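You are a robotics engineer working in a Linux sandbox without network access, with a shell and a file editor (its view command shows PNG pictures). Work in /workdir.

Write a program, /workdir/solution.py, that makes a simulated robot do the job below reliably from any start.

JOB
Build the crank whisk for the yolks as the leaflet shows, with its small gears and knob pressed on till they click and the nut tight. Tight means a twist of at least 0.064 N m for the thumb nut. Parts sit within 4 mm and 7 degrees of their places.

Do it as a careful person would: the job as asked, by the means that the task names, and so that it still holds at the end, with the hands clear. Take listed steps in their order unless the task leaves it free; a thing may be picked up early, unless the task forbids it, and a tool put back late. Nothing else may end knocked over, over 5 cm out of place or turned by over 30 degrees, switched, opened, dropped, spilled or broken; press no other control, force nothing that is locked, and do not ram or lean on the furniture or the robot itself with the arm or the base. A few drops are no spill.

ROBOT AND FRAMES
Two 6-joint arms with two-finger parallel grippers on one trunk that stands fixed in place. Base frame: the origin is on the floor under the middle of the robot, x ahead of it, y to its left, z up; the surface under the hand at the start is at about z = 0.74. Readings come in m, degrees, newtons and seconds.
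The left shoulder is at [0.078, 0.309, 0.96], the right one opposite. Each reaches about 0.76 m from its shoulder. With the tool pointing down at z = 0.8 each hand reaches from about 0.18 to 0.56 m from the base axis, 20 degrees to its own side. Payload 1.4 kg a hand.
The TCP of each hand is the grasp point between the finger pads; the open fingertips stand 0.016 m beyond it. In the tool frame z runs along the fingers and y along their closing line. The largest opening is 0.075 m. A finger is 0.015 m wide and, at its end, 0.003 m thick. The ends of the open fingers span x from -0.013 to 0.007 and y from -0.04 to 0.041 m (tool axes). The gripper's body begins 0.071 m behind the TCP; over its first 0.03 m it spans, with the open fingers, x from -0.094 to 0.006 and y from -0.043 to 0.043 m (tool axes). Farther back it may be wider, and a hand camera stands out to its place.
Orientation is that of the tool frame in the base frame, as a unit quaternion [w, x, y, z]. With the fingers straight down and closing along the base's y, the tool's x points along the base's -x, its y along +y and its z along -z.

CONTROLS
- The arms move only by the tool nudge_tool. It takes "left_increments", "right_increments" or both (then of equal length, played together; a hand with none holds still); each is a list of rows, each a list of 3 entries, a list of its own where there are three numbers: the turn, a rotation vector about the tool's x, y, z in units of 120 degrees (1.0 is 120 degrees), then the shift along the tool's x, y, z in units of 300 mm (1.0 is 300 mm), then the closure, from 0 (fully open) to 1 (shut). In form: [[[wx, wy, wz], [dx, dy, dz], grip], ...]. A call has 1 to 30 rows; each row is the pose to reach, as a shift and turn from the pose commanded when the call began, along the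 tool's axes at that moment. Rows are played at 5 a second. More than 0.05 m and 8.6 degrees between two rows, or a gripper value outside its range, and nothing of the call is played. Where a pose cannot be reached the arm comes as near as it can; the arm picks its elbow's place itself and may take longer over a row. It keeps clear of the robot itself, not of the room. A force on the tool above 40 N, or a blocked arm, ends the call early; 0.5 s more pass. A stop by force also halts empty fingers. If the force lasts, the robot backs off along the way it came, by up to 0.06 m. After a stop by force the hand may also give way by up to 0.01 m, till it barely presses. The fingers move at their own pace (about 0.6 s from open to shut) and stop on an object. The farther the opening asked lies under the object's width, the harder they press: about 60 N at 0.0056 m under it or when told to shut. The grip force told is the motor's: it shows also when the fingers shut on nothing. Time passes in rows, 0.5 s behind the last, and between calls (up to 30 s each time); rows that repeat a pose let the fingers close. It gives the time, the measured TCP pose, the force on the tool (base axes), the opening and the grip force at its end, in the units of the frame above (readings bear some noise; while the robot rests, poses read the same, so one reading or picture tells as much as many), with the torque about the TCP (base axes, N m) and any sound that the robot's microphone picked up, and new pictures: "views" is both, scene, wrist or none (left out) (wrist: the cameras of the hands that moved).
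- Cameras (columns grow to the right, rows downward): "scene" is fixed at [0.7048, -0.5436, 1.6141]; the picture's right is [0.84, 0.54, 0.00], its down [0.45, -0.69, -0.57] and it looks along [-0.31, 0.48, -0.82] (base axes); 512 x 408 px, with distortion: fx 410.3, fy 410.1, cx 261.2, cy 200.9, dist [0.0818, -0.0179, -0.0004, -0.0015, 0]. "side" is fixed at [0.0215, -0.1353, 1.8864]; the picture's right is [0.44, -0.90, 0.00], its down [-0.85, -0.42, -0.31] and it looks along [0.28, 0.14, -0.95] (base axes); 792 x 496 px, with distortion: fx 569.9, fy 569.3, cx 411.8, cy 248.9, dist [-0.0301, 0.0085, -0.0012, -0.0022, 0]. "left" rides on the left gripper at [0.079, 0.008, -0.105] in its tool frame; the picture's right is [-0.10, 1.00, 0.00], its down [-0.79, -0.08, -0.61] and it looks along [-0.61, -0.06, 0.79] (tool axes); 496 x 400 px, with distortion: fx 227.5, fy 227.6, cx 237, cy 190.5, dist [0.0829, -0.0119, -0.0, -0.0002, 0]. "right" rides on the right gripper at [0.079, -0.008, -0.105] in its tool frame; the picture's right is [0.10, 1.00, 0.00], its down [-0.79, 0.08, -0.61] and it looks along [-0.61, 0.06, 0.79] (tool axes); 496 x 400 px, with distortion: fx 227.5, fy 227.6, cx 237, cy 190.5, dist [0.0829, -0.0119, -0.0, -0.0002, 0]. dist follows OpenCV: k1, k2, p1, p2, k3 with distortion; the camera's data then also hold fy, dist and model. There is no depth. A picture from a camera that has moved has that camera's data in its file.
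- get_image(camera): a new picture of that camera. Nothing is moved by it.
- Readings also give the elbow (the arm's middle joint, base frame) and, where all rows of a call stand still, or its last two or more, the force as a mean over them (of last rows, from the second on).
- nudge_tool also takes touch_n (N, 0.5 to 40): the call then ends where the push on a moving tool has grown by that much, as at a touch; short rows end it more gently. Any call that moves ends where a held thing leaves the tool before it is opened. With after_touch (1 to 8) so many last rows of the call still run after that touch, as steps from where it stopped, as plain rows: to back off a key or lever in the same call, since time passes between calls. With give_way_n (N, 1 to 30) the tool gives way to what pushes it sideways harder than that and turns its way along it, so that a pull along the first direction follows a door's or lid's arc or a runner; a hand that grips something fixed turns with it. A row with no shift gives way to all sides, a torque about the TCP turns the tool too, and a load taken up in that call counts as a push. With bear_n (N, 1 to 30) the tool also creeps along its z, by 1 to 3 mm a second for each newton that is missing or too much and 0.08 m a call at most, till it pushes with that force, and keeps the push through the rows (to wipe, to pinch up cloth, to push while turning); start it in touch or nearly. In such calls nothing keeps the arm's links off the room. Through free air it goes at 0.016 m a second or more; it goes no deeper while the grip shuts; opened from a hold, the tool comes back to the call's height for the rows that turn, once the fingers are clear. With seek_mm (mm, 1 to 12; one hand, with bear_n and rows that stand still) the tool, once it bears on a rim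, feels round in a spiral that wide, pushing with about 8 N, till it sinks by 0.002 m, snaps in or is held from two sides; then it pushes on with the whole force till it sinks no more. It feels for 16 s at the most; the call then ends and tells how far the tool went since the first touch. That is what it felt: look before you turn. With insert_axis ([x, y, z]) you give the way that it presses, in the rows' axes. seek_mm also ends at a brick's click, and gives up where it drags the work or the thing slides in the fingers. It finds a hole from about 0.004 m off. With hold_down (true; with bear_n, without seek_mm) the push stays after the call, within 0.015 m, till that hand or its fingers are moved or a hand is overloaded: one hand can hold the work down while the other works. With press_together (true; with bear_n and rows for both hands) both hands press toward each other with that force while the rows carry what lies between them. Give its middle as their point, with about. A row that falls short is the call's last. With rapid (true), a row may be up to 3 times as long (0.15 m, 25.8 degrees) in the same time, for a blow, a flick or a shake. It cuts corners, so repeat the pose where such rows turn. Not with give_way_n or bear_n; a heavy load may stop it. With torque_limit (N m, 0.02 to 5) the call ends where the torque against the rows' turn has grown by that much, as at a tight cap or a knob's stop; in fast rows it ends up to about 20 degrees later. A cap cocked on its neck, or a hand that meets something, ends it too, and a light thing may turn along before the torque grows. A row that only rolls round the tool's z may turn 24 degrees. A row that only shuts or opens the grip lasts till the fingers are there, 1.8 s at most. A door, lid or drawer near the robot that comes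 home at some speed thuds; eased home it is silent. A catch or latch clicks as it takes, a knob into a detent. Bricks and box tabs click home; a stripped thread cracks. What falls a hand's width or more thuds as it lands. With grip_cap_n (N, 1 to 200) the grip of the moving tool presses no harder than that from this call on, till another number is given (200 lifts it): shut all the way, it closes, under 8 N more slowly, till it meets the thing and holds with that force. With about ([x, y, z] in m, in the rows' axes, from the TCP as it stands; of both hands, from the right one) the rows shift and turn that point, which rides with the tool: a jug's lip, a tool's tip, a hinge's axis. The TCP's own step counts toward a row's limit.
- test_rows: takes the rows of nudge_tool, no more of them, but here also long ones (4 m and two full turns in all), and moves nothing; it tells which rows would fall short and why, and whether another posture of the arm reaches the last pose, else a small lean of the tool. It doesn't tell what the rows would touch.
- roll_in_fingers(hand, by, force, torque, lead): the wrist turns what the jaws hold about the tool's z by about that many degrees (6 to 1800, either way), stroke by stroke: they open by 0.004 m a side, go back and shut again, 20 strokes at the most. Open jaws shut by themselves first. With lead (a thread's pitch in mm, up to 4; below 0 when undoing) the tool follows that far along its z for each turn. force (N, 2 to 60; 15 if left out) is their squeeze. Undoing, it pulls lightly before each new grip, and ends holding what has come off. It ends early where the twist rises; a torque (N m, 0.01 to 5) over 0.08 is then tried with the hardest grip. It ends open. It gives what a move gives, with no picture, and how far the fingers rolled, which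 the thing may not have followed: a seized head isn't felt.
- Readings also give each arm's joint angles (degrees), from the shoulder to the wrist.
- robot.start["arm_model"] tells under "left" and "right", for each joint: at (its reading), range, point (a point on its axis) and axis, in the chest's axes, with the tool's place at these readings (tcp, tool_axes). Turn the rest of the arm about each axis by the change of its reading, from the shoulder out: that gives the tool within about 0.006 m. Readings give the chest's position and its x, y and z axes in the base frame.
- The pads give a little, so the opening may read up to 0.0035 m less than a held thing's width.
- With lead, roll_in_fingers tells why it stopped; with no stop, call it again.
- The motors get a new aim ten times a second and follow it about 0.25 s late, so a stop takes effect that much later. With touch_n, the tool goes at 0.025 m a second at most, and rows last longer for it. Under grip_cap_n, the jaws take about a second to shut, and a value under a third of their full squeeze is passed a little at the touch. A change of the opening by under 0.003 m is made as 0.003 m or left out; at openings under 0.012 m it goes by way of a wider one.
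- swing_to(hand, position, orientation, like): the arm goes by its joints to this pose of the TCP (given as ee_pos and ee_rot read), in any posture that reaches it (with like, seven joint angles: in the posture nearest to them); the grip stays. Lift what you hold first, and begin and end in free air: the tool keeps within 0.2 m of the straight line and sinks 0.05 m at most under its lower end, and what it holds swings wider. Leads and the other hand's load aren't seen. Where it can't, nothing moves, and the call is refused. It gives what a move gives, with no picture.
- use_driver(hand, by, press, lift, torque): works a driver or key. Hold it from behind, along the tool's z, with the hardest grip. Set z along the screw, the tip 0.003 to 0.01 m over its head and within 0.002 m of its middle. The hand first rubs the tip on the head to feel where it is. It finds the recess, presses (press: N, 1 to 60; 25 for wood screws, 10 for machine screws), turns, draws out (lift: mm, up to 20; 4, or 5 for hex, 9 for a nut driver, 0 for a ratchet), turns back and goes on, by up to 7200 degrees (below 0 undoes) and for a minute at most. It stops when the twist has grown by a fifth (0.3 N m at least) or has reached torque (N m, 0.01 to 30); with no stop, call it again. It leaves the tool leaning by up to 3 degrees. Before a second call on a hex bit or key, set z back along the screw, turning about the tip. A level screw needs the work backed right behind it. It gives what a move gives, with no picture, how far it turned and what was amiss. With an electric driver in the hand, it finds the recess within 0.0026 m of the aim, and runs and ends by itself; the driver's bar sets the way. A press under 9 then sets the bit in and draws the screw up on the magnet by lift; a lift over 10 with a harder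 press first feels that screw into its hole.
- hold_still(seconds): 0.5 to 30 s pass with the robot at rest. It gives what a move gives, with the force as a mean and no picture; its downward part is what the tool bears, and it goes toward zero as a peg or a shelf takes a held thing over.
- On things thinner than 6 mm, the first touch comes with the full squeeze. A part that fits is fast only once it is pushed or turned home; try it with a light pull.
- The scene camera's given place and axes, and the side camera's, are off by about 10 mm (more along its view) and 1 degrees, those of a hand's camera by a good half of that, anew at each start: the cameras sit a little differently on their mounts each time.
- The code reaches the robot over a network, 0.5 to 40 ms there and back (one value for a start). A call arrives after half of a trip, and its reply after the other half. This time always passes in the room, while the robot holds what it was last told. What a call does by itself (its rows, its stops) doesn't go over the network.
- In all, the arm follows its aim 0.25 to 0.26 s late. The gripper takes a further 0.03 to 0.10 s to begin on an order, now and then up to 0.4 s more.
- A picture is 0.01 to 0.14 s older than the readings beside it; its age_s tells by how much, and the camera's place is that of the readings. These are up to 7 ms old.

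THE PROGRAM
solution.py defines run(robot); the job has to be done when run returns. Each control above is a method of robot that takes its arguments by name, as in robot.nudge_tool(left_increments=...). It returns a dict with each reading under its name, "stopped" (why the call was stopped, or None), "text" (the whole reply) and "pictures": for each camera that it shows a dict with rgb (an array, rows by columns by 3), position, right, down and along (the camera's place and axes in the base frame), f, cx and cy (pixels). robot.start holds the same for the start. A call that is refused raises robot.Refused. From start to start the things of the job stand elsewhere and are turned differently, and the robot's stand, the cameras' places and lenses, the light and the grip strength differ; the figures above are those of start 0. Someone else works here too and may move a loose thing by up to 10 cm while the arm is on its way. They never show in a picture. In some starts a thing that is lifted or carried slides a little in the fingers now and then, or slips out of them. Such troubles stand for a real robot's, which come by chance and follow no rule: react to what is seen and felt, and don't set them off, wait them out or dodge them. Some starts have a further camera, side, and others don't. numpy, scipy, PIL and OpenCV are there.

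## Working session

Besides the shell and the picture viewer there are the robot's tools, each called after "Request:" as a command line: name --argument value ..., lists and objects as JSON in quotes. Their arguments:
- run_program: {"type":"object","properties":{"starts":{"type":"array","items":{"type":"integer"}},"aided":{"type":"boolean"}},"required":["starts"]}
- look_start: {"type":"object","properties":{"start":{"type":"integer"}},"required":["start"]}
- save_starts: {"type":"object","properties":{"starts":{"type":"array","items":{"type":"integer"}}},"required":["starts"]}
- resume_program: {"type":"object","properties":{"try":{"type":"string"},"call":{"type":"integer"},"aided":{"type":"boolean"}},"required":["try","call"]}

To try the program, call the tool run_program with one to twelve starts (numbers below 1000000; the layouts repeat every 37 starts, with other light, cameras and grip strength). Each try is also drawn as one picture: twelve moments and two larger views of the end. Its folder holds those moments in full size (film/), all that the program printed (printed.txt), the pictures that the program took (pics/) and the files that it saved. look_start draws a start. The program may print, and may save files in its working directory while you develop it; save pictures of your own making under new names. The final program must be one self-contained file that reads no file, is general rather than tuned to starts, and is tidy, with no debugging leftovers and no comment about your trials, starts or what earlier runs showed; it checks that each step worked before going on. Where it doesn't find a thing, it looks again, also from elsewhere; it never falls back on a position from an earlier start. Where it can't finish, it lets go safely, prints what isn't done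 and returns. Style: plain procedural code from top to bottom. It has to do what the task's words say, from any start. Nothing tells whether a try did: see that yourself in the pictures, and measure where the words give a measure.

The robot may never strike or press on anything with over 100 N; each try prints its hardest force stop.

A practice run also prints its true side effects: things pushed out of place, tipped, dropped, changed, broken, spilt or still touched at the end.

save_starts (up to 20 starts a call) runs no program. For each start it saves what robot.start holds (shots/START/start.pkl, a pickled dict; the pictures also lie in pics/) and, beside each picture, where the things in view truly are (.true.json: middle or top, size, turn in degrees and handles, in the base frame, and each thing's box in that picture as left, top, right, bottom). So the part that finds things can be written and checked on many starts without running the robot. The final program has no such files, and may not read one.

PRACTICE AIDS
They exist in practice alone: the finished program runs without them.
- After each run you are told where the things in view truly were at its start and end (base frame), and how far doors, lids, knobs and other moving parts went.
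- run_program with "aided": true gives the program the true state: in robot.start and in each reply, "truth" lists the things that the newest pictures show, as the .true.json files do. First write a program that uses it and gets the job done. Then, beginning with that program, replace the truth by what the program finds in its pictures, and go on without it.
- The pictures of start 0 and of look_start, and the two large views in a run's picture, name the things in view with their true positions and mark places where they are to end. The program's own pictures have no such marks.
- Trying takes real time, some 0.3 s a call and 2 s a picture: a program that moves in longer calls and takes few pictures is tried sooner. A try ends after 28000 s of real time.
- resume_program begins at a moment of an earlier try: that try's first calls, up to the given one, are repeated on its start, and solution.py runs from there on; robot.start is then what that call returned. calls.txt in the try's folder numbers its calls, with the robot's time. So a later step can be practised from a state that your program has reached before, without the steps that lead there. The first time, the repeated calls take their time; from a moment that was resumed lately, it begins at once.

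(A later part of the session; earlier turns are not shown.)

```bash
cd /workdir && cat src/a_arm.py
```

```text
import re

import numpy as np
import cv2
from scipy.ndimage import gaussian_filter1d
from scipy.sparse import csr_matrix
from scipy.sparse.csgraph import dijkstra
from scipy.spatial import cKDTree
from scipy.spatial.transform import Rotation

TABLE = 0.74
SIDE = {"left": 1.0, "right": -1.0}
OTHER = {"left": "right", "right": "left"}
UP = np.array([0.0, 0.0, 1.0])
DOWN = np.diag([-1.0, 1.0, -1.0])

# The arm with its upper arm upright and the tool pointing down.
JOINT_AXES = np.array([[0, 0, 1], [0, 1, 0], [0, 1, 0], [0, 1, 0], [1, 0, 0], [0, 0, 1]], float)
JOINT_POINTS = np.array([[0.06, 0, 0.96], [0.08, 0, 0.96], [0.08, 0, 1.224],
                         [0.325, 0, 1.284], [0.325, 0, 1.21], [0.325, 0, 1.21]])
TCP_HOME = np.array([0.281, 0, 1.0437])
JOINT_LOW = np.radians([-140, -80, -68, -172, -80, -114])
JOINT_HIGH = np.radians([140, 110, 78, -10, 80, 114])
LINK_MASSES = np.array([0, 1.5, 1.0, 0.45, 0.4, 0.7])
LINK_CENTRES = np.array([[0.06, 0, 0.94], [0.08, 0, 1.09], [0.2, 0, 1.27],
                         [0.36, 0, 1.25], [0.325, 0, 1.2], [0.325, 0, 1.12]])
FRICTION = np.radians([0.07, 0.35, 0.12, 0.13, 0.13, 0.13])
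STIFFNESS = np.array([80, 80, 80, 10, 10, 10])
PLAY = np.radians([0.115, 0, 0, 0, 0, 0.035])
WRIST_PLAY = np.radians([0, 0, 0, 0.125, 0.1, 0])

# What separates the true arm from its readings: base shift and turn, joint offsets,
# camera shift and turn, sag per newton metre of joints 2 to 5, and a factor on the play.
ERROR_MEAN = np.r_[0, 0, 0, np.radians([0, -1, 0]), np.radians([0, 0.3, 0.3, 0, 0, 0]), np.zeros(6),
                   np.radians([0.037, 0.03, 0.33, 0.35]), 1.0]
ERROR_SPREAD = np.r_[0.012, 0.012, 0.003, np.radians([0.5, 0.5, 0.5]), np.radians([0.5, 0.5, 0.5, 3, 2, 1.5]),
                     0.006, 0.006, 0.006, np.radians([0.8, 0.8, 0.8]),
                     np.radians([0.008, 0.02, 0.08, 0.1]), 0.15]

WORLD = {}
ARMS = {}


class Trouble(Exception):
    """A step did not go as planned."""


class Lost(Trouble):
    """The whisk does not show in its place."""


def unit(v):
    return np.asarray(v, float) / np.linalg.norm(v, axis=-1, keepdims=True)


def turn(v):
    """Rotation matrices of rotation vectors."""
    return Rotation.from_rotvec(v).as_matrix()


def turn_vector(R):
    return Rotation.from_matrix(R).as_rotvec()


def frame(R=np.eye(3), p=(0, 0, 0)):
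    R = np.asarray(R)
    M = np.zeros(R.shape[:-2] + (4, 4))
    M[..., :3, :3], M[..., :3, 3], M[..., 3, 3] = R, p, 1
    return M


def inverse(M):
    R = np.swapaxes(M[..., :3, :3], -1, -2)
    return frame(R, -(R @ M[..., :3, 3:])[..., 0])


def place(M, points):
    return np.asarray(points) @ M[:3, :3].T + M[:3, 3]


def shifted(M, d):
    return frame(M[..., :3, :3], M[..., :3, 3] + d)


def yaw_turn(degrees):
    return turn(UP * np.radians(degrees))


def heading(v):
    return np.degrees(np.arctan2(v[1], v[0]))


def wrap(degrees):
    return (degrees + 180) % 360 - 180


def angle_between(a, b):
    return np.degrees(np.arccos(np.clip(unit(a) @ unit(b), -1, 1)))


def tool_turn(yaw, pitch=0.0, roll=0.0):
    """Tool pointing down, leaning by pitch toward the heading yaw, with its camera behind it."""
    return Rotation.from_euler("ZYX", [yaw, -pitch, roll], degrees=True).as_matrix() @ DOWN


def between(A, B, share):
    w = turn_vector(A[:3, :3].T @ B[:3, :3])
    return frame(A[:3, :3] @ turn(w * share), A[:3, 3] + (B[:3, 3] - A[:3, 3]) * share)


def nudged(M, twist):
    """Poses shifted by the first half of a twist and turned in place by its second half."""
    return frame(turn(twist[..., 3:]) @ M[..., :3, :3], M[..., :3, 3] + twist[..., :3])


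def twist_between(A, B):
    return np.concatenate([B[..., :3, 3] - A[..., :3, 3],
                           turn_vector(B[..., :3, :3] @ np.swapaxes(A[..., :3, :3], -1, -2))], -1)


def shoulder(hand):
    return np.array([0.06, 0.3 * SIDE[hand], 0.96])


def link_frames(hand, q):
    q = np.asarray(q)
    M, links = frame(p=(0, 0.3 * SIDE[hand], 0)), []
    for j in range(6):
        R = turn(q[..., j, None] * JOINT_AXES[j])
        M = M @ frame(R, JOINT_POINTS[j] - R @ JOINT_POINTS[j])
        links.append(M)
    return links


def forward(hand, q):
    return link_frames(hand, q)[-1] @ frame(DOWN, TCP_HOME)


def backward(hand, M):
    """Joint angles for a read pose; beyond reach, the elbow's angle runs past its limit."""
    R = M[..., :3, :3]
    W = M[..., :3, 3] - 0.1663 * R[..., 2] - 0.044 * R[..., 0] - shoulder(hand)
    q1 = np.arctan2(W[..., 1], W[..., 0])
    Q = turn(-q1[..., None] * UP) @ R @ DOWN
    lean = np.arctan2(Q[..., 0, 2], Q[..., 2, 2])
    q5 = -np.arcsin(np.clip(Q[..., 1, 2], -1, 1))
    q6 = np.arctan2(Q[..., 1, 0], Q[..., 1, 1])
    r = np.hypot(W[..., 0], W[..., 1]) - 0.02 + 0.074 * np.sin(lean)
    z = W[..., 2] + 0.074 * np.cos(lean)
    a, b, d = 0.264, np.hypot(0.245, 0.06), np.hypot(r, z)
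    q2 = np.arctan2(r, z) - np.arccos(np.clip((a * a + d * d - b * b) / (2 * a * d), -1, 1))
    q3 = np.pi / 2 + np.arctan2(0.06, 0.245) - np.arccos(np.clip((a * a + b * b - d * d) / (2 * a * b), -1, 1))
    return np.stack([q1, q2, q3, lean - q2 - q3, q5, q6], -1)


def gravity_torques(hand, q):
    links = link_frames(hand, q)
    moment, mass, torques = 0.0, 0.0, []
    for j in range(5, -1, -1):
        R, p = links[j][..., :3, :3], links[j][..., :3, 3]
        moment = moment + LINK_MASSES[j] * (R @ LINK_CENTRES[j] + p)
        mass += LINK_MASSES[j]
        lever = moment - mass * (R @ JOINT_POINTS[j] + p)
        torques.append((np.cross(lever, -9.81 * UP) * (R @ JOINT_AXES[j])).sum(-1))
    return np.stack(torques[::-1], -1)


def true_tool(hand, q, play=0.0, errors=None):
    """Where the tool truly is when the motors read q."""
    e = ARMS[hand]["errors"] if errors is None else errors
    torques = gravity_torques(hand, q)
    q = q + e[6:12] + np.r_[0, e[18:22], 0] * torques + WRIST_PLAY * np.tanh(torques / 0.05) + e[22] * play
    R = turn(e[3:6])
    return frame(R, shoulder(hand) - R @ shoulder(hand) + e[:3]) @ forward(hand, q)


def camera_mount(hand, errors=None):
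    e = np.zeros(23) if errors is None else errors
    R = Rotation.from_euler("ZYZ", [-174.4 * SIDE[hand], 37.727, -90.035], degrees=True).as_matrix()
    return frame(R, (0.0792, 0.0077 * SIDE[hand], -0.10477)) @ frame(turn(e[15:18]), e[12:15])


def joints_for(hand, M, play=0.0):
    """The motor angles that truly bring the tool to M (one pose or a stack of them)."""
    aim = M
    for _ in range(3):
        q = backward(hand, aim)
        aim = forward(hand, q) @ inverse(true_tool(hand, q, play)) @ M
    return backward(hand, aim)


def tool(hand):
    arm = ARMS[hand]
    return true_tool(hand, arm["q"], arm["play"])


def camera_frame(picture):
    u, _, v = np.linalg.svd(np.array([picture["right"], picture["down"], picture["along"]]).T)
    return frame(u @ v, picture["position"])


def read_joints(hand, reply):
    picture = reply["pictures"].get(hand)
    if picture is not None:
        return backward(hand, camera_frame(picture) @ inverse(camera_mount(hand)))
    w, x, y, z = reply[hand + "_ee_rot"]
    return backward(hand, frame(Rotation.from_quat([x, y, z, w]).as_matrix(), reply[hand + "_ee_pos"]))


def listen(reply):
    if "snap" in reply["text"] or "click" in reply["text"]:
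        WORLD["clicked"] = True


def take_readings(reply, hand, via=()):
    """Note a reply for the hand that moved; via are the joint angles that it passed."""
    arm = ARMS[hand]
    q = read_joints(hand, reply)
    way = [arm["q"]] + [v + (q - via[-1]) for v in via[:-1]] + [q]
    for a, b in zip(way, way[1:]):
        arm["play"] = np.clip(arm["play"] - (b - a), -PLAY, PLAY)
    arm.update(q=q, gap=reply[hand + "_finger_gap"], squeeze=reply[hand + "_finger_force"],
               twist=reply[hand + "_wrist_torque"][2])
    WORLD["reply"] = reply
    listen(reply)


def begin(robot):
    WORLD.update(robot=robot, reply=robot.start, things=[], doubted=[], undone=[], sweeps=0, floor=TABLE,
                 table=(0.3, -0.35, 0.55), random=np.random.default_rng(0))
    for hand in SIDE:
        q = read_joints(hand, robot.start)
        ARMS[hand] = dict(q=q, aim=q.copy(), play=np.zeros(6), sag=np.zeros(6), errors=ERROR_MEAN.copy(),
                          grip=0.0, held=None, barred=False, trail=[q])
        take_readings(robot.start, hand)


def grip_for(gap):
    return float(np.clip(1 - gap / 0.075, 0, 1))


def rows_for(hand, aims, grips):
    steps = inverse(forward(hand, ARMS[hand]["aim"])) @ forward(hand, aims)
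    return {hand + "_increments": [[(np.degrees(turn_vector(D[:3, :3])) / 120).tolist(), (D[:3, 3] / 0.3).tolist(), float(g)]
                                   for D, g in zip(steps, grips)]}


def play_rows(hand, aims, grips, **options):
    """Send motor aims as the rows of one call. The arm halts before a row that it cannot reach, and is then barred."""
    arm, robot, aims = ARMS[hand], WORLD["robot"], np.array(aims)
    short = np.any(aims != arm["aim"]) and re.search(r"short: row (\d+)", robot.test_rows(**rows_for(hand, aims, grips))["text"])
    if short:
        note("BARRED", hand, np.degrees(aims[int(short[1]) - 1]).round(), body_room(hand, aims[int(short[1]) - 1]), arms_apart(hand, aims[int(short[1]) - 1]), short.string[:150])  #dev
        count = int(short[1]) - 1
        aims[count:] = aims[count - 1] if count else arm["aim"]
    reply = robot.nudge_tool(**rows_for(hand, aims, grips), **options)
    take_readings(reply, hand, [] if reply["stopped"] else list(aims))
    missed = re.search(r"out of reach.*?row (\d+)", reply["text"])
    if missed:
        note("REACH", hand, np.degrees(arm["q"]).round(), body_room(hand, arm["q"]), arms_apart(hand, arm["q"]), np.degrees(aims[-1]).round())  #dev
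        aims = np.r_[[arm["aim"]], aims][:int(missed[1])]
    arm.update(aim=arm["q"].copy() if reply["stopped"] else aims[-1], grip=float(grips[-1]), barred=bool(short or missed))
    return reply


def jacobian(hand, q, point):
    """How each joint shifts a point of the tool and turns the tool, as columns."""
    links = link_frames(hand, q)
    axes = np.array([M[:3, :3] @ axis for M, axis in zip(links, JOINT_AXES)])
    pivots = np.array([place(M, p) for M, p in zip(links, JOINT_POINTS)])
    return np.c_[np.cross(axes, point - pivots), axes].T


def load_lead(hand, q):
    """How far the motors must aim beyond a posture to bear what the hand holds."""
    arm = ARMS[hand]
    if arm["held"] is None:
        return np.zeros(6)
    kind = arm["held"]["kind"]
    middle = spot_of(kind, forward(hand, q) @ arm["hold"])
    return 9.81 * HANDLING[kind]["mass"] * jacobian(hand, q, middle)[2] / STIFFNESS


def row_count(hand, a, b, speed):
    """Rows needed between two postures at a speed in metres per row."""
    poses = forward(hand, np.linspace(a, b, 21))
    steps = twist_between(poses[:-1], poses[1:])
    shift, angle = np.linalg.norm(steps[:, :3], axis=1).max(), np.degrees(np.linalg.norm(steps[:, 3:], axis=1).max())
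    return int(np.ceil(max(1, 20 * shift / speed, 20 * angle / min(7.0, 400 * speed))))


def drive(hand, way, extra=0.0, free=True, grip=None, rest=1, **options):
    """Pass joint angles row by row, leading each joint by its friction, its play and its sag.

    extra is added to the aims, to push. After a move in free air the sag is reckoned anew.
    """
    arm = ARMS[hand]
    play, last, aims = arm["play"], arm["q"], []
    lead = np.clip(arm["aim"] - arm["q"] - arm["sag"] - load_lead(hand, last), -FRICTION, FRICTION)
    for row in way:
        change = row - play - last
        moving = np.abs(change) > np.radians(0.02)
        play = np.where(moving, -PLAY * np.sign(change), play)
        lead = np.where(moving, FRICTION * np.sign(change), lead)
        last = np.where(moving, row - play, last)
        aims.append(last + lead + arm["sag"] + load_lead(hand, last))
    aims = list(np.array(aims) + extra)
    aims = list(np.linspace(arm["aim"], aims[0], row_count(hand, arm["aim"], aims[0], 0.045) + 1)[1:-1]) + aims
    aims += [aims[-1]] * rest
    for part in np.array_split(aims, (len(aims) + 23) // 24):
        reply = play_rows(hand, part, [arm["grip"] if grip is None else grip] * len(part), **options)
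        if reply["stopped"] or arm["barred"]:
            return reply
    if free and arm["held"] is not None: weigh(hand, last)  #dev
    if free and np.linalg.norm((forward(hand, last) - forward(hand, arm["q"]))[:3, 3]) < 0.008:
        arm["sag"] = arm["sag"] + 0.5 * (last - arm["q"])
    return reply


def swing(hand, postures, speed=0.035, **options):
    """Go by the joints through postures, easing into the last one."""
    way = [ARMS[hand]["q"]]
    for q in np.reshape(postures, (-1, 6)):
        way += list(np.linspace(way[-1], q, row_count(hand, way[-1], q, speed) + 1)[1:])
    ease = [way[-1] + (way[-2] - way[-1]) * share for share in (0.4, 0.1, 0)]
    return drive(hand, way[1:-1] + ease, **options)


def move(hand, goal, speed=0.012, **options):
    """Go in a straight line to a true tool pose, easing in."""
    here = tool(hand)
    count = row_count(hand, ARMS[hand]["q"], joints_for(hand, goal), speed)
    shares = np.r_[1:count, count - 0.4, count - 0.1, count] / count
    return drive(hand, joints_for(hand, np.array([between(here, goal, s) for s in shares])), **options)


def set_grip(hand, grip, **options):
    return play_rows(hand, [ARMS[hand]["aim"]] * 3, [grip] * 3, **options)


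def shut_on(hand, width, **options):
    """Shut the fingers on something of a known width, slowly till they have met it."""
    grips = [grip_for(gap) for gap in width + np.array([0.006, 0.0025, -0.001, -0.0045]) if gap > 0.012] + [1.0] * 3
    return play_rows(hand, [ARMS[hand]["aim"]] * len(grips), grips, **options)
```

```bash
cd /workdir && cat src/d_parts.py src/e_space.py
```

```text
def toothed(count, root, tip, root_width, tip_width):
    corners = ((root, -root_width), (tip, -tip_width), (tip, tip_width), (root, root_width))
    return [yaw_turn(360 * k / count)[:2, :2] @ corner for k in range(count) for corner in corners]


def block(x0, x1, y0, y1, low, high):
    return prism([(x0, y0), (x1, y0), (x1, y1), (x0, y1)], low, high)


def surface(solids, spacing=0.0025):
    """Points spread over shapes, to keep clear of."""
    points = []
    for solid in solids:
        if solid["kind"] == "wire":
            points.append(along_lines(solid["path"][:-1], solid["path"][1:], spacing)[0])
        elif solid["kind"] == "prism":
            flat = solid["outline"]
            grid = np.stack(np.meshgrid(*[np.arange(a, b, spacing) for a, b in zip(flat.min(0), flat.max(0))]), -1)
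            grid = grid.reshape(-1, 2)
            grid = grid[inside([solid], np.c_[grid, np.full(len(grid), (solid["low"] + solid["high"]) / 2)])]
            rim = along_lines(flat, np.roll(flat, -1, 0), spacing)[0]
            levels = np.linspace(solid["low"], solid["high"], 2 + int((solid["high"] - solid["low"]) / spacing))
            points += [np.c_[grid, np.full(len(grid), z)] for z in levels[[0, -1]]]
            points += [np.c_[rim, np.full(len(rim), z)] for z in levels]
        else:
            profile = solid["profile"]
            for r, z in np.r_[profile, along_lines(profile, np.roll(profile, -1, 0), spacing)[0]]:
                angle = np.arange(0, 1, 1 / np.ceil(1 + 6.3 * r / spacing)) * 2 * np.pi
                points.append(solid["at"] + np.c_[r * np.cos(angle), r * np.sin(angle), z + 0 * angle])
    return np.concatenate(points)


# Sizes are in mm, from the middle of each part's foot.
SOCKETS = [(21, -16), (-21, -16)]
POST = (0, 25)
CAGE = [(3, 19.7), (14.7, 22.4), (19.1, 32.1), (18.2, 46), (10.7, 56), (3, 65.3)]
SHAPES = {
    "bowl": [revolved([(0, 0), (61.5, 0), (62.3, 5.5), (0, 5.5)]),
             revolved([(58, 6), (69.6, 88), (67, 88), (55.3, 6)], clear=True)]
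    + [revolved([(0, 5), (8.7, 5), (8.7, 25), (5.85, 25), (2.8, 22), (2.8, 7), (0, 7)], *at) for at in SOCKETS],
    "beater": [revolved([(0, 0), (1.1, 0), (2.66, 2.1), (2.66, 97.6), (0, 97.6)])]
    + [wire([yaw_turn(30 + 60 * k) @ (r, 0, z) for r, z in CAGE], 0.9) for k in range(6)],
    "lid": [revolved([(0, 0), (65.5, 0), (65.5, 8.9), (73.4, 8.9), (74.55, 20.8), (68.5, 20.8), (68.5, 15), (0, 15)]),
            revolved([(0, 14), (4.8, 14), (4.8, 69), (2.8, 69.5), (2.5, 79), (0, 79)], *POST),
            block(-126.5, -73, -10.7, 10.7, 12, 24.5)]
    + [revolved([(0, 14.9), (3.4, 14.9), (3.4, 15.05), (0, 15.05)], *at) for at in SOCKETS],
    "small gear": [prism(toothed(12, 10.14, 13.41, 1.83, 0.96), 0, 10),
                   revolved([(0, 9.99), (7.5, 9.99), (7.5, 15), (6.4, 16), (0, 16)])],
    "drive gear": [prism(toothed(33, 32.1, 35.15, 2.0, 0.8), 0, 8.8),
                   revolved([(5.1, 8.79), (10.25, 8.79), (10.25, 36.5), (8, 36.5), (8, 52), (5.1, 52)])],
    "cover": [revolved([(0, 0), (67.5, 0), (67.5, 19.4), (0, 19.4)], clear=True),
              revolved([(11.6, 22), (17, 22), (17, 35), (11.6, 35)], *POST)],
    "crank": [revolved([(8.4, 0), (15, 0), (15, 15.8), (8.4, 15.8)]),
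              prism([(12, -7.45)] + [(57.8 + 7.45 * np.sin(a), -7.45 * np.cos(a)) for a in np.linspace(0, np.pi, 7)]
                    + [(12, 7.45)], 0, 3.3),
              revolved([(0, 1), (3.83, 1), (3.83, 17.3), (1.9, 20), (0, 20)], 58.1, 0)],
    "nut": [revolved([(3.05, 0), (13.55, 0), (13.55, 3), (12.3, 3.5), (12.3, 14.9), (3.05, 14.9)])],
    "knob": [revolved([(6.1, 0), (9.4, 0), (9.55, 15.3), (12.3, 22), (12.36, 31.7), (11, 34.4), (6.7, 38.1), (0, 38.1),
                       (0, 16), (4.3, 16), (4.3, 2)])],
    "green board": [block(-135, 135, -155, 155, 0, 10)],
    "wooden board": [block(-125, 125, -145, 145, 0, 10)]
    + [revolved([(3, 9), (11, 9), (11, 26), (3, 26)], x, -102) for x in (-50, 50)],
    "leaflet": [block(-210, 210, 0, 285, -3, 0)],
}
# Under the clear cover the lid is told by its own edges together with those of the cover and the crank's hub.
CASINGS = {"cover": [revolved(1000 * solid["profile"] + (0, 15), *1000 * solid["at"][:2], solid["clear"]) for solid in SHAPES["cover"]],
           "crank": [revolved(1000 * SHAPES["crank"][0]["profile"] + (0, 51.5), *POST)]}
HULLS = dict(SHAPES, **{
    "beater": [SHAPES["beater"][0], revolved([(r + 0.5, z) for r, z in CAGE])],
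    "small gear": [revolved([(0, 0), (11.5, 0), (11.5, 8), (10.5, 10), (7.5, 10), (7.5, 16), (0, 16)])],
    "cover": [revolved([(66, 0), (67.5, 0), (67.5, 19.4), (0, 19.4), (0, 18.5), (66, 18.5)]), SHAPES["cover"][1]],
    "drive gear": [revolved([(0, 0), (33.5, 0), (33.5, 9), (0, 9)]), SHAPES["drive gear"][1]],
})
SKINS = {kind: surface(solids, 0.006 if kind == "leaflet" else 0.0025) for kind, solids in HULLS.items()}
BOARDS = ("green board", "wooden board")

# count: how many there are; shade: redness, blueness and lightness against the table (None for steel);
# spot, size: the middle of its patch in a picture, and its blur; yaw_step: how finely its turn is searched;
# repeat: after how many degrees it looks the same; rests: the tilts at which it lies still, the usual one first;
# support: the share of its edges that pictures of it show at the least.
KINDS = {
    "bowl": dict(count=1, shade=(-0.57, -0.02, -0.28), spot=(0, 0, 5), size=40, yaw_step=6, repeat=360,
                 rests=[0], support=0.42),
    "lid": dict(count=1, shade=(-0.66, -0.01, -0.1), spot=(0, 0, 15), size=45, yaw_step=4, repeat=360,
                rests=[0], support=0.55),
    "drive gear": dict(count=1, shade=(0.85, -0.23, -0.48), spot=(0, 0, 12), size=18, yaw_step=3.6, repeat=360 / 33,
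                       rests=[0, 120], support=0.3),
    "small gear": dict(count=2, shade=(0.26, -1.02, -0.6), spot=(0, 0, 8), size=6, yaw_step=10, repeat=30,
                       rests=[0, 117, 180], support=0.24),
    "nut": dict(count=1, shade=(0, 0, -0.97), spot=(0, 0, 7), size=6, yaw_step=360, repeat=360,
                rests=[0, 92, 180], support=0.58),
    "knob": dict(count=1, shade=(0.25, -0.37, -0.15), spot=(0, 0, 21), size=6, yaw_step=360, repeat=360,
                 rests=[82, 0, 180], support=0.45),
    "cover": dict(count=1, shade=(0.04, -0.12, 0.15), spot=(0, 25, 34), size=2, yaw_step=5, repeat=360,
                  rests=[0], support=0.42),
    "beater": dict(count=2, shade=None, spot=(0, 0, 44), size=8, yaw_step=20, repeat=60,
                   rests=[105], support=0.4),
    "crank": dict(count=1, shade=None, spot=(12, 0, 8), size=8, yaw_step=8, repeat=360,
                  rests=[0], support=0.48),
}


def finger_balls():
    """Balls that fill a finger: x, outward from the pad, z and radius."""
    z, back, thick = FINGER_SECTIONS[::-1].T
    balls, at = [], 0.0144
    while at > -0.06:
        r = np.interp(at, z, thick) / 2
        first = np.interp(at, z, back) + min(r, 0.001)
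        balls += [(x, r, at, r) for x in np.linspace(first, 0.0065 - r, 2 + int((0.0065 - r - first) / max(1.5 * r, 0.003)))]
        at -= max(1.3 * r, 0.003)
    return np.array(balls + [(-0.088, y, -0.062, 0.008) for y in (0.006, 0.018)])


FINGER_BALLS = finger_balls()
HAND_BALLS = np.array([(x, y, -78, 16) for x in (-78, -55, -32, -9) for y in (-44, -22, 0, 22, 44)]
                      + [(-44, 0, z, 35) for z in (-105, -135, -166)]
                      + [(x, 0, -122, 10) for x in (0, 15, 30, 45, 60)]
                      + [(86 + 0.79 * a, y, 0.61 * a - 114, 14) for a in (-11, 0, 11) for y in (-17, 0, 17)]) / 1000
# Balls along the links: the joint that carries each, its place in the upright arm, and its radius.
ARM_BALLS = [(1, (0.08, 0, z), 0.05) for z in (1.03, 1.1, 1.17, 1.224)] \
    + [(2, (x, 0, 1.284), 0.045) for x in (0.08, 0.125, 0.175, 0.225, 0.275, 0.325)] \
    + [(3, (0.33, 0, 1.24), 0.048), (3, (0.389, 0, 1.214), 0.048)]
BULK_BALLS = np.array([(-6, 0, -5, 30), (-25, 0, -40, 52), (-44, 0, -75, 68), (-44, 0, -125, 42), (-44, 0, -166, 42),
                       (30, 0, -122, 28), (86, 0, -114, 36)]) / 1000
JOINT_REACH = np.array([0.4, 0.4, 0.35, 0.25, 0.2, 0.13])
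PARK = np.radians([40, -20, 15, -17, 0, 40])


def mirrored(hand, q):
    side = SIDE[hand]
    return q * (side, 1, 1, 1, side, side)


def hand_balls(gap):
    fingers = [FINGER_BALLS * (1, side, 1, 1) + (0, side * gap / 2, 0, 0) for side in (-1, 1)]
    return np.concatenate(fingers + [HAND_BALLS])


def arm_balls(hand, q):
    """Centres of the links' balls for a stack of postures, and their radii."""
    links = link_frames(hand, q)
    centres = [links[j][..., :3, :3] @ at + links[j][..., :3, 3] for j, at, _ in ARM_BALLS]
    return np.stack(centres, -2), np.array([r for _, _, r in ARM_BALLS])


def bulk_balls(hand, q):
    """A few large balls round a whole arm and what it holds."""
    arm, balls = ARMS[hand], BULK_BALLS
    if arm["held"] is not None:
        points = skin_points(arm["held"]["kind"], arm["hold"], 30)
        balls = np.r_[balls, np.c_[points, np.full(len(points), 0.008)]]
    centres, radii = arm_balls(hand, q)
    M = forward(hand, q)
    ends = balls[:, :3] @ np.swapaxes(M[..., :3, :3], -1, -2) + M[..., None, :3, 3]
    return np.concatenate([centres, ends], -2), np.r_[radii, balls[:, 3]]


def obstacles(*but):
    """A search tree of the surfaces of all known things but these and the held ones."""
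    but = [id(thing) for thing in but + tuple(arm["held"] for arm in ARMS.values())]
    things = [thing for thing in WORLD["things"] if id(thing) not in but]
    key = b"".join(thing["pose"].tobytes() for thing in things)
    trees = WORLD.setdefault("trees", {})
    if key not in trees:
        if len(trees) > 5:
            trees.clear()
        points = [place(thing["pose"], SKINS[thing["kind"]]) for thing in things]
        trees[key] = cKDTree(np.concatenate(points + [np.zeros((1, 3))]), balanced_tree=False, compact_nodes=False)
    return trees[key]


def ball_room(centres, radii, tree, most):
    """The least gap, up to most, between each set of balls and the table, the wall, its shelf and the things."""
    radii, z, wall = 1.15 * radii, centres[..., 2], WORLD["table"][2] - 0.015 - centres[..., 1]
    gaps = np.min([z - WORLD["floor"], wall, 1.32 + 0.6 * wall - z], 0) - radii
    least = np.minimum(gaps.min(-1), most)
    for low, high in ((0.015, 0.06), (0.005, 0.015), (-1, 0.005)):
        sets, group = np.flatnonzero(least > -0.001), (radii > low) & (radii <= high)
        if group.any() and len(sets):
            gaps = tree.query(centres[sets][:, group], distance_upper_bound=radii[group].max() + most)[0] - radii[group]
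            least[sets] = np.minimum(least[sets], gaps.min(-1))
    return least


def hand_room(poses, balls, tree, most=0.012):
    return ball_room(balls[:, :3] @ np.swapaxes(poses[:, :3, :3], 1, 2) + poses[:, None, :3, 3], balls[:, 3], tree, most)


def body_room(hand, q):
    """The gap between a hand and the robot's own stand and upper arm, or between the arm and the robot's mast,
    beyond what the robot keeps free itself."""
    M, balls = forward(hand, q), np.r_[HAND_BALLS, [(-0.006, y, -0.003, 0.019) for y in (-0.025, 0.025)]]
    centres = balls[:, :3] @ np.swapaxes(M[..., :3, :3], -1, -2) + M[..., None, :3, 3]
    links, radii = arm_balls(hand, q)
    stand = np.linalg.norm(np.maximum(np.abs(centres - (0, 0, 0.6)) - (0.165, 0.42, 0.25), 0), axis=-1) - 0.005
    upper = np.linalg.norm(centres[..., None, :] - links[..., None, :4, :], axis=-1).min(-1) - 0.07
    base = np.linalg.norm(centres - shoulder(hand) + 0.02 * UP, axis=-1) - 0.08
    both = np.concatenate([centres, links], -2)
    mast = np.hypot(both[..., 0] + 0.035, both[..., 1]) - 0.07 - 0.1 * (both[..., 2] > 1.38) - np.r_[balls[:, 3], radii]
    return np.minimum((np.min([stand, upper, base], 0) - balls[:, 3]).min(-1), mast.min(-1))


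def arms_apart(hand, q, other=None):
    """The gap between an arm in each of some postures and the other arm."""
    a, ra = bulk_balls(hand, q)
    b, rb = bulk_balls(OTHER[hand], ARMS[OTHER[hand]]["q"] if other is None else other)
    return (np.linalg.norm(a[..., None, :] - b, axis=-1) - ra[:, None] - rb).min((-1, -2))


def posture_room(hand, q, most=0.03, other=True):
    """The free room round an arm and what it holds, in each of some postures."""
    arm, tree = ARMS[hand], obstacles()
    balls = hand_balls(arm["gap"])
    if arm["held"] is not None:
        skin = SKINS[arm["held"]["kind"]]
        skin = place(arm["hold"], skin[::max(1, len(skin) // 250)])
        balls = np.r_[balls, np.c_[skin, np.zeros(len(skin))]]
    room = np.minimum(hand_room(true_tool(hand, q), balls, tree, most), ball_room(*arm_balls(hand, q), tree, most))
    room = np.where(body_room(hand, q) > 0, room, -1)
    return np.minimum(room, arms_apart(hand, q) - 0.005) if other else room


def joint_margin(q):
    """Degrees left to the nearest joint limit."""
    return np.degrees(np.minimum(q - JOINT_LOW, JOINT_HIGH - q).min(-1))


def rough_joints(hand, poses):
    """A quick guess at joints_for, for many poses."""
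    e = ARMS[hand]["errors"]
    R = turn(e[3:6])
    return backward(hand, inverse(frame(R, shoulder(hand) - R @ shoulder(hand) + e[:3])) @ poses) - e[6:12]


def route(hand, goal, count):
    """Postures that lead an arm to goal with room to spare, or None; count tells how many are tried at random.
    A load is kept over the table if it can be."""
    start = ARMS[hand]["q"]
    ends = np.array([start, goal])
    slack, tips = posture_room(hand, ends), forward(hand, ends)[:, :3, 3]
    random = WORLD["random"]
    raised = [q + np.radians([0, -lift, back, lift - back, 0, 0]) for q in (start, goal, (start + goal) / 2)
              for lift, back in ((6, 0), (14, 0), (14, 10), (28, 10), (40, 25))]
    scattered = start + (goal - start) * np.clip(random.uniform(-0.2, 1.2, (count, 1)), 0, 1)
    scattered += np.radians([0, -20, 0, 10, 0, 0] + random.normal(size=(count, 6)) * 18) * random.uniform(0.4, 1.3, (count, 1))
    nodes = np.clip(np.r_[raised, scattered, ARMS[hand]["trail"], [mirrored(hand, PARK)]], JOINT_LOW + 0.05, JOINT_HIGH - 0.05)
    nodes = np.r_[ends, nodes[posture_room(hand, nodes) > 0.015]]
    lengths = np.linalg.norm((nodes[:, None] - nodes[None]) * JOINT_REACH, axis=-1) + 0.03
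    if ARMS[hand]["held"] is not None:
        lengths += 0.4 * ~on_table(forward(hand, nodes)[:, :3, 3], 0.04)
    checked = set()
    for _ in range(400):
        total, before = dijkstra(lengths, indices=0, return_predecessors=True)
        if np.isinf(total[1]):
            return None
        path = [1]
        while path[-1]:
            path.append(before[path[-1]])
        for a, b in set(zip(path, path[1:])) - checked:
            q = np.linspace(nodes[a], nodes[b], 5 + int(np.linalg.norm((nodes[a] - nodes[b]) * JOINT_REACH) / 0.015))
            away = np.linalg.norm(forward(hand, q)[:, None, :3, 3] - tips, axis=-1)
            if (posture_room(hand, q) < np.minimum(0.028, (np.minimum(slack * 0.6, slack) - 0.001 + 0.2 * away).min(1))).any():
                lengths[a, b] = lengths[b, a] = np.inf
                break
            checked.add((a, b))
        else:
            return nodes[path[-2::-1]]
    return None


def park(hand):
    """Bring an arm up and aside. False if it finds no way."""
    goal = mirrored(hand, PARK)
    return np.abs(ARMS[hand]["q"] - goal).max() < 0.1 or any(travel(hand, goal, False) for _ in range(2))


def travel(hand, goal, make_way=True, **options):
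    """Bring an arm to a posture round all obstacles; the other arm makes way if it must. False if there is no way."""
    arm = ARMS[hand]
    way = route(hand, goal, 50) if arms_apart(hand, goal) > (0.05 if make_way else 0.01) else None
    if way is None and make_way and not park(OTHER[hand]) and park(hand):
        park(OTHER[hand])
    if way is None and arms_apart(hand, goal) > 0.01:
        way = route(hand, goal, 120)
    if way is None:
        return False
    arm["trail"] = np.r_[[arm["q"]], way]
    reply = swing(hand, way, **options)
    if reply["stopped"]:
        raise Trouble(f"the {hand} arm was stopped on its way: {reply['stopped']}")
    miss = twist_between(forward(hand, arm["q"]), forward(hand, goal))
    if np.linalg.norm(miss[:3]) > 0.01 and not arm["barred"]:
        note("RESYNC", hand, 1000 * miss[:3], np.degrees(miss[3:]), np.degrees(arm["sag"]))  #dev
        arm.update(aim=arm["q"] + load_lead(hand, arm["q"]), sag=np.zeros(6))
    return np.linalg.norm(miss[:3]) < 0.02 and np.linalg.norm(miss[3:]) < 0.07
```

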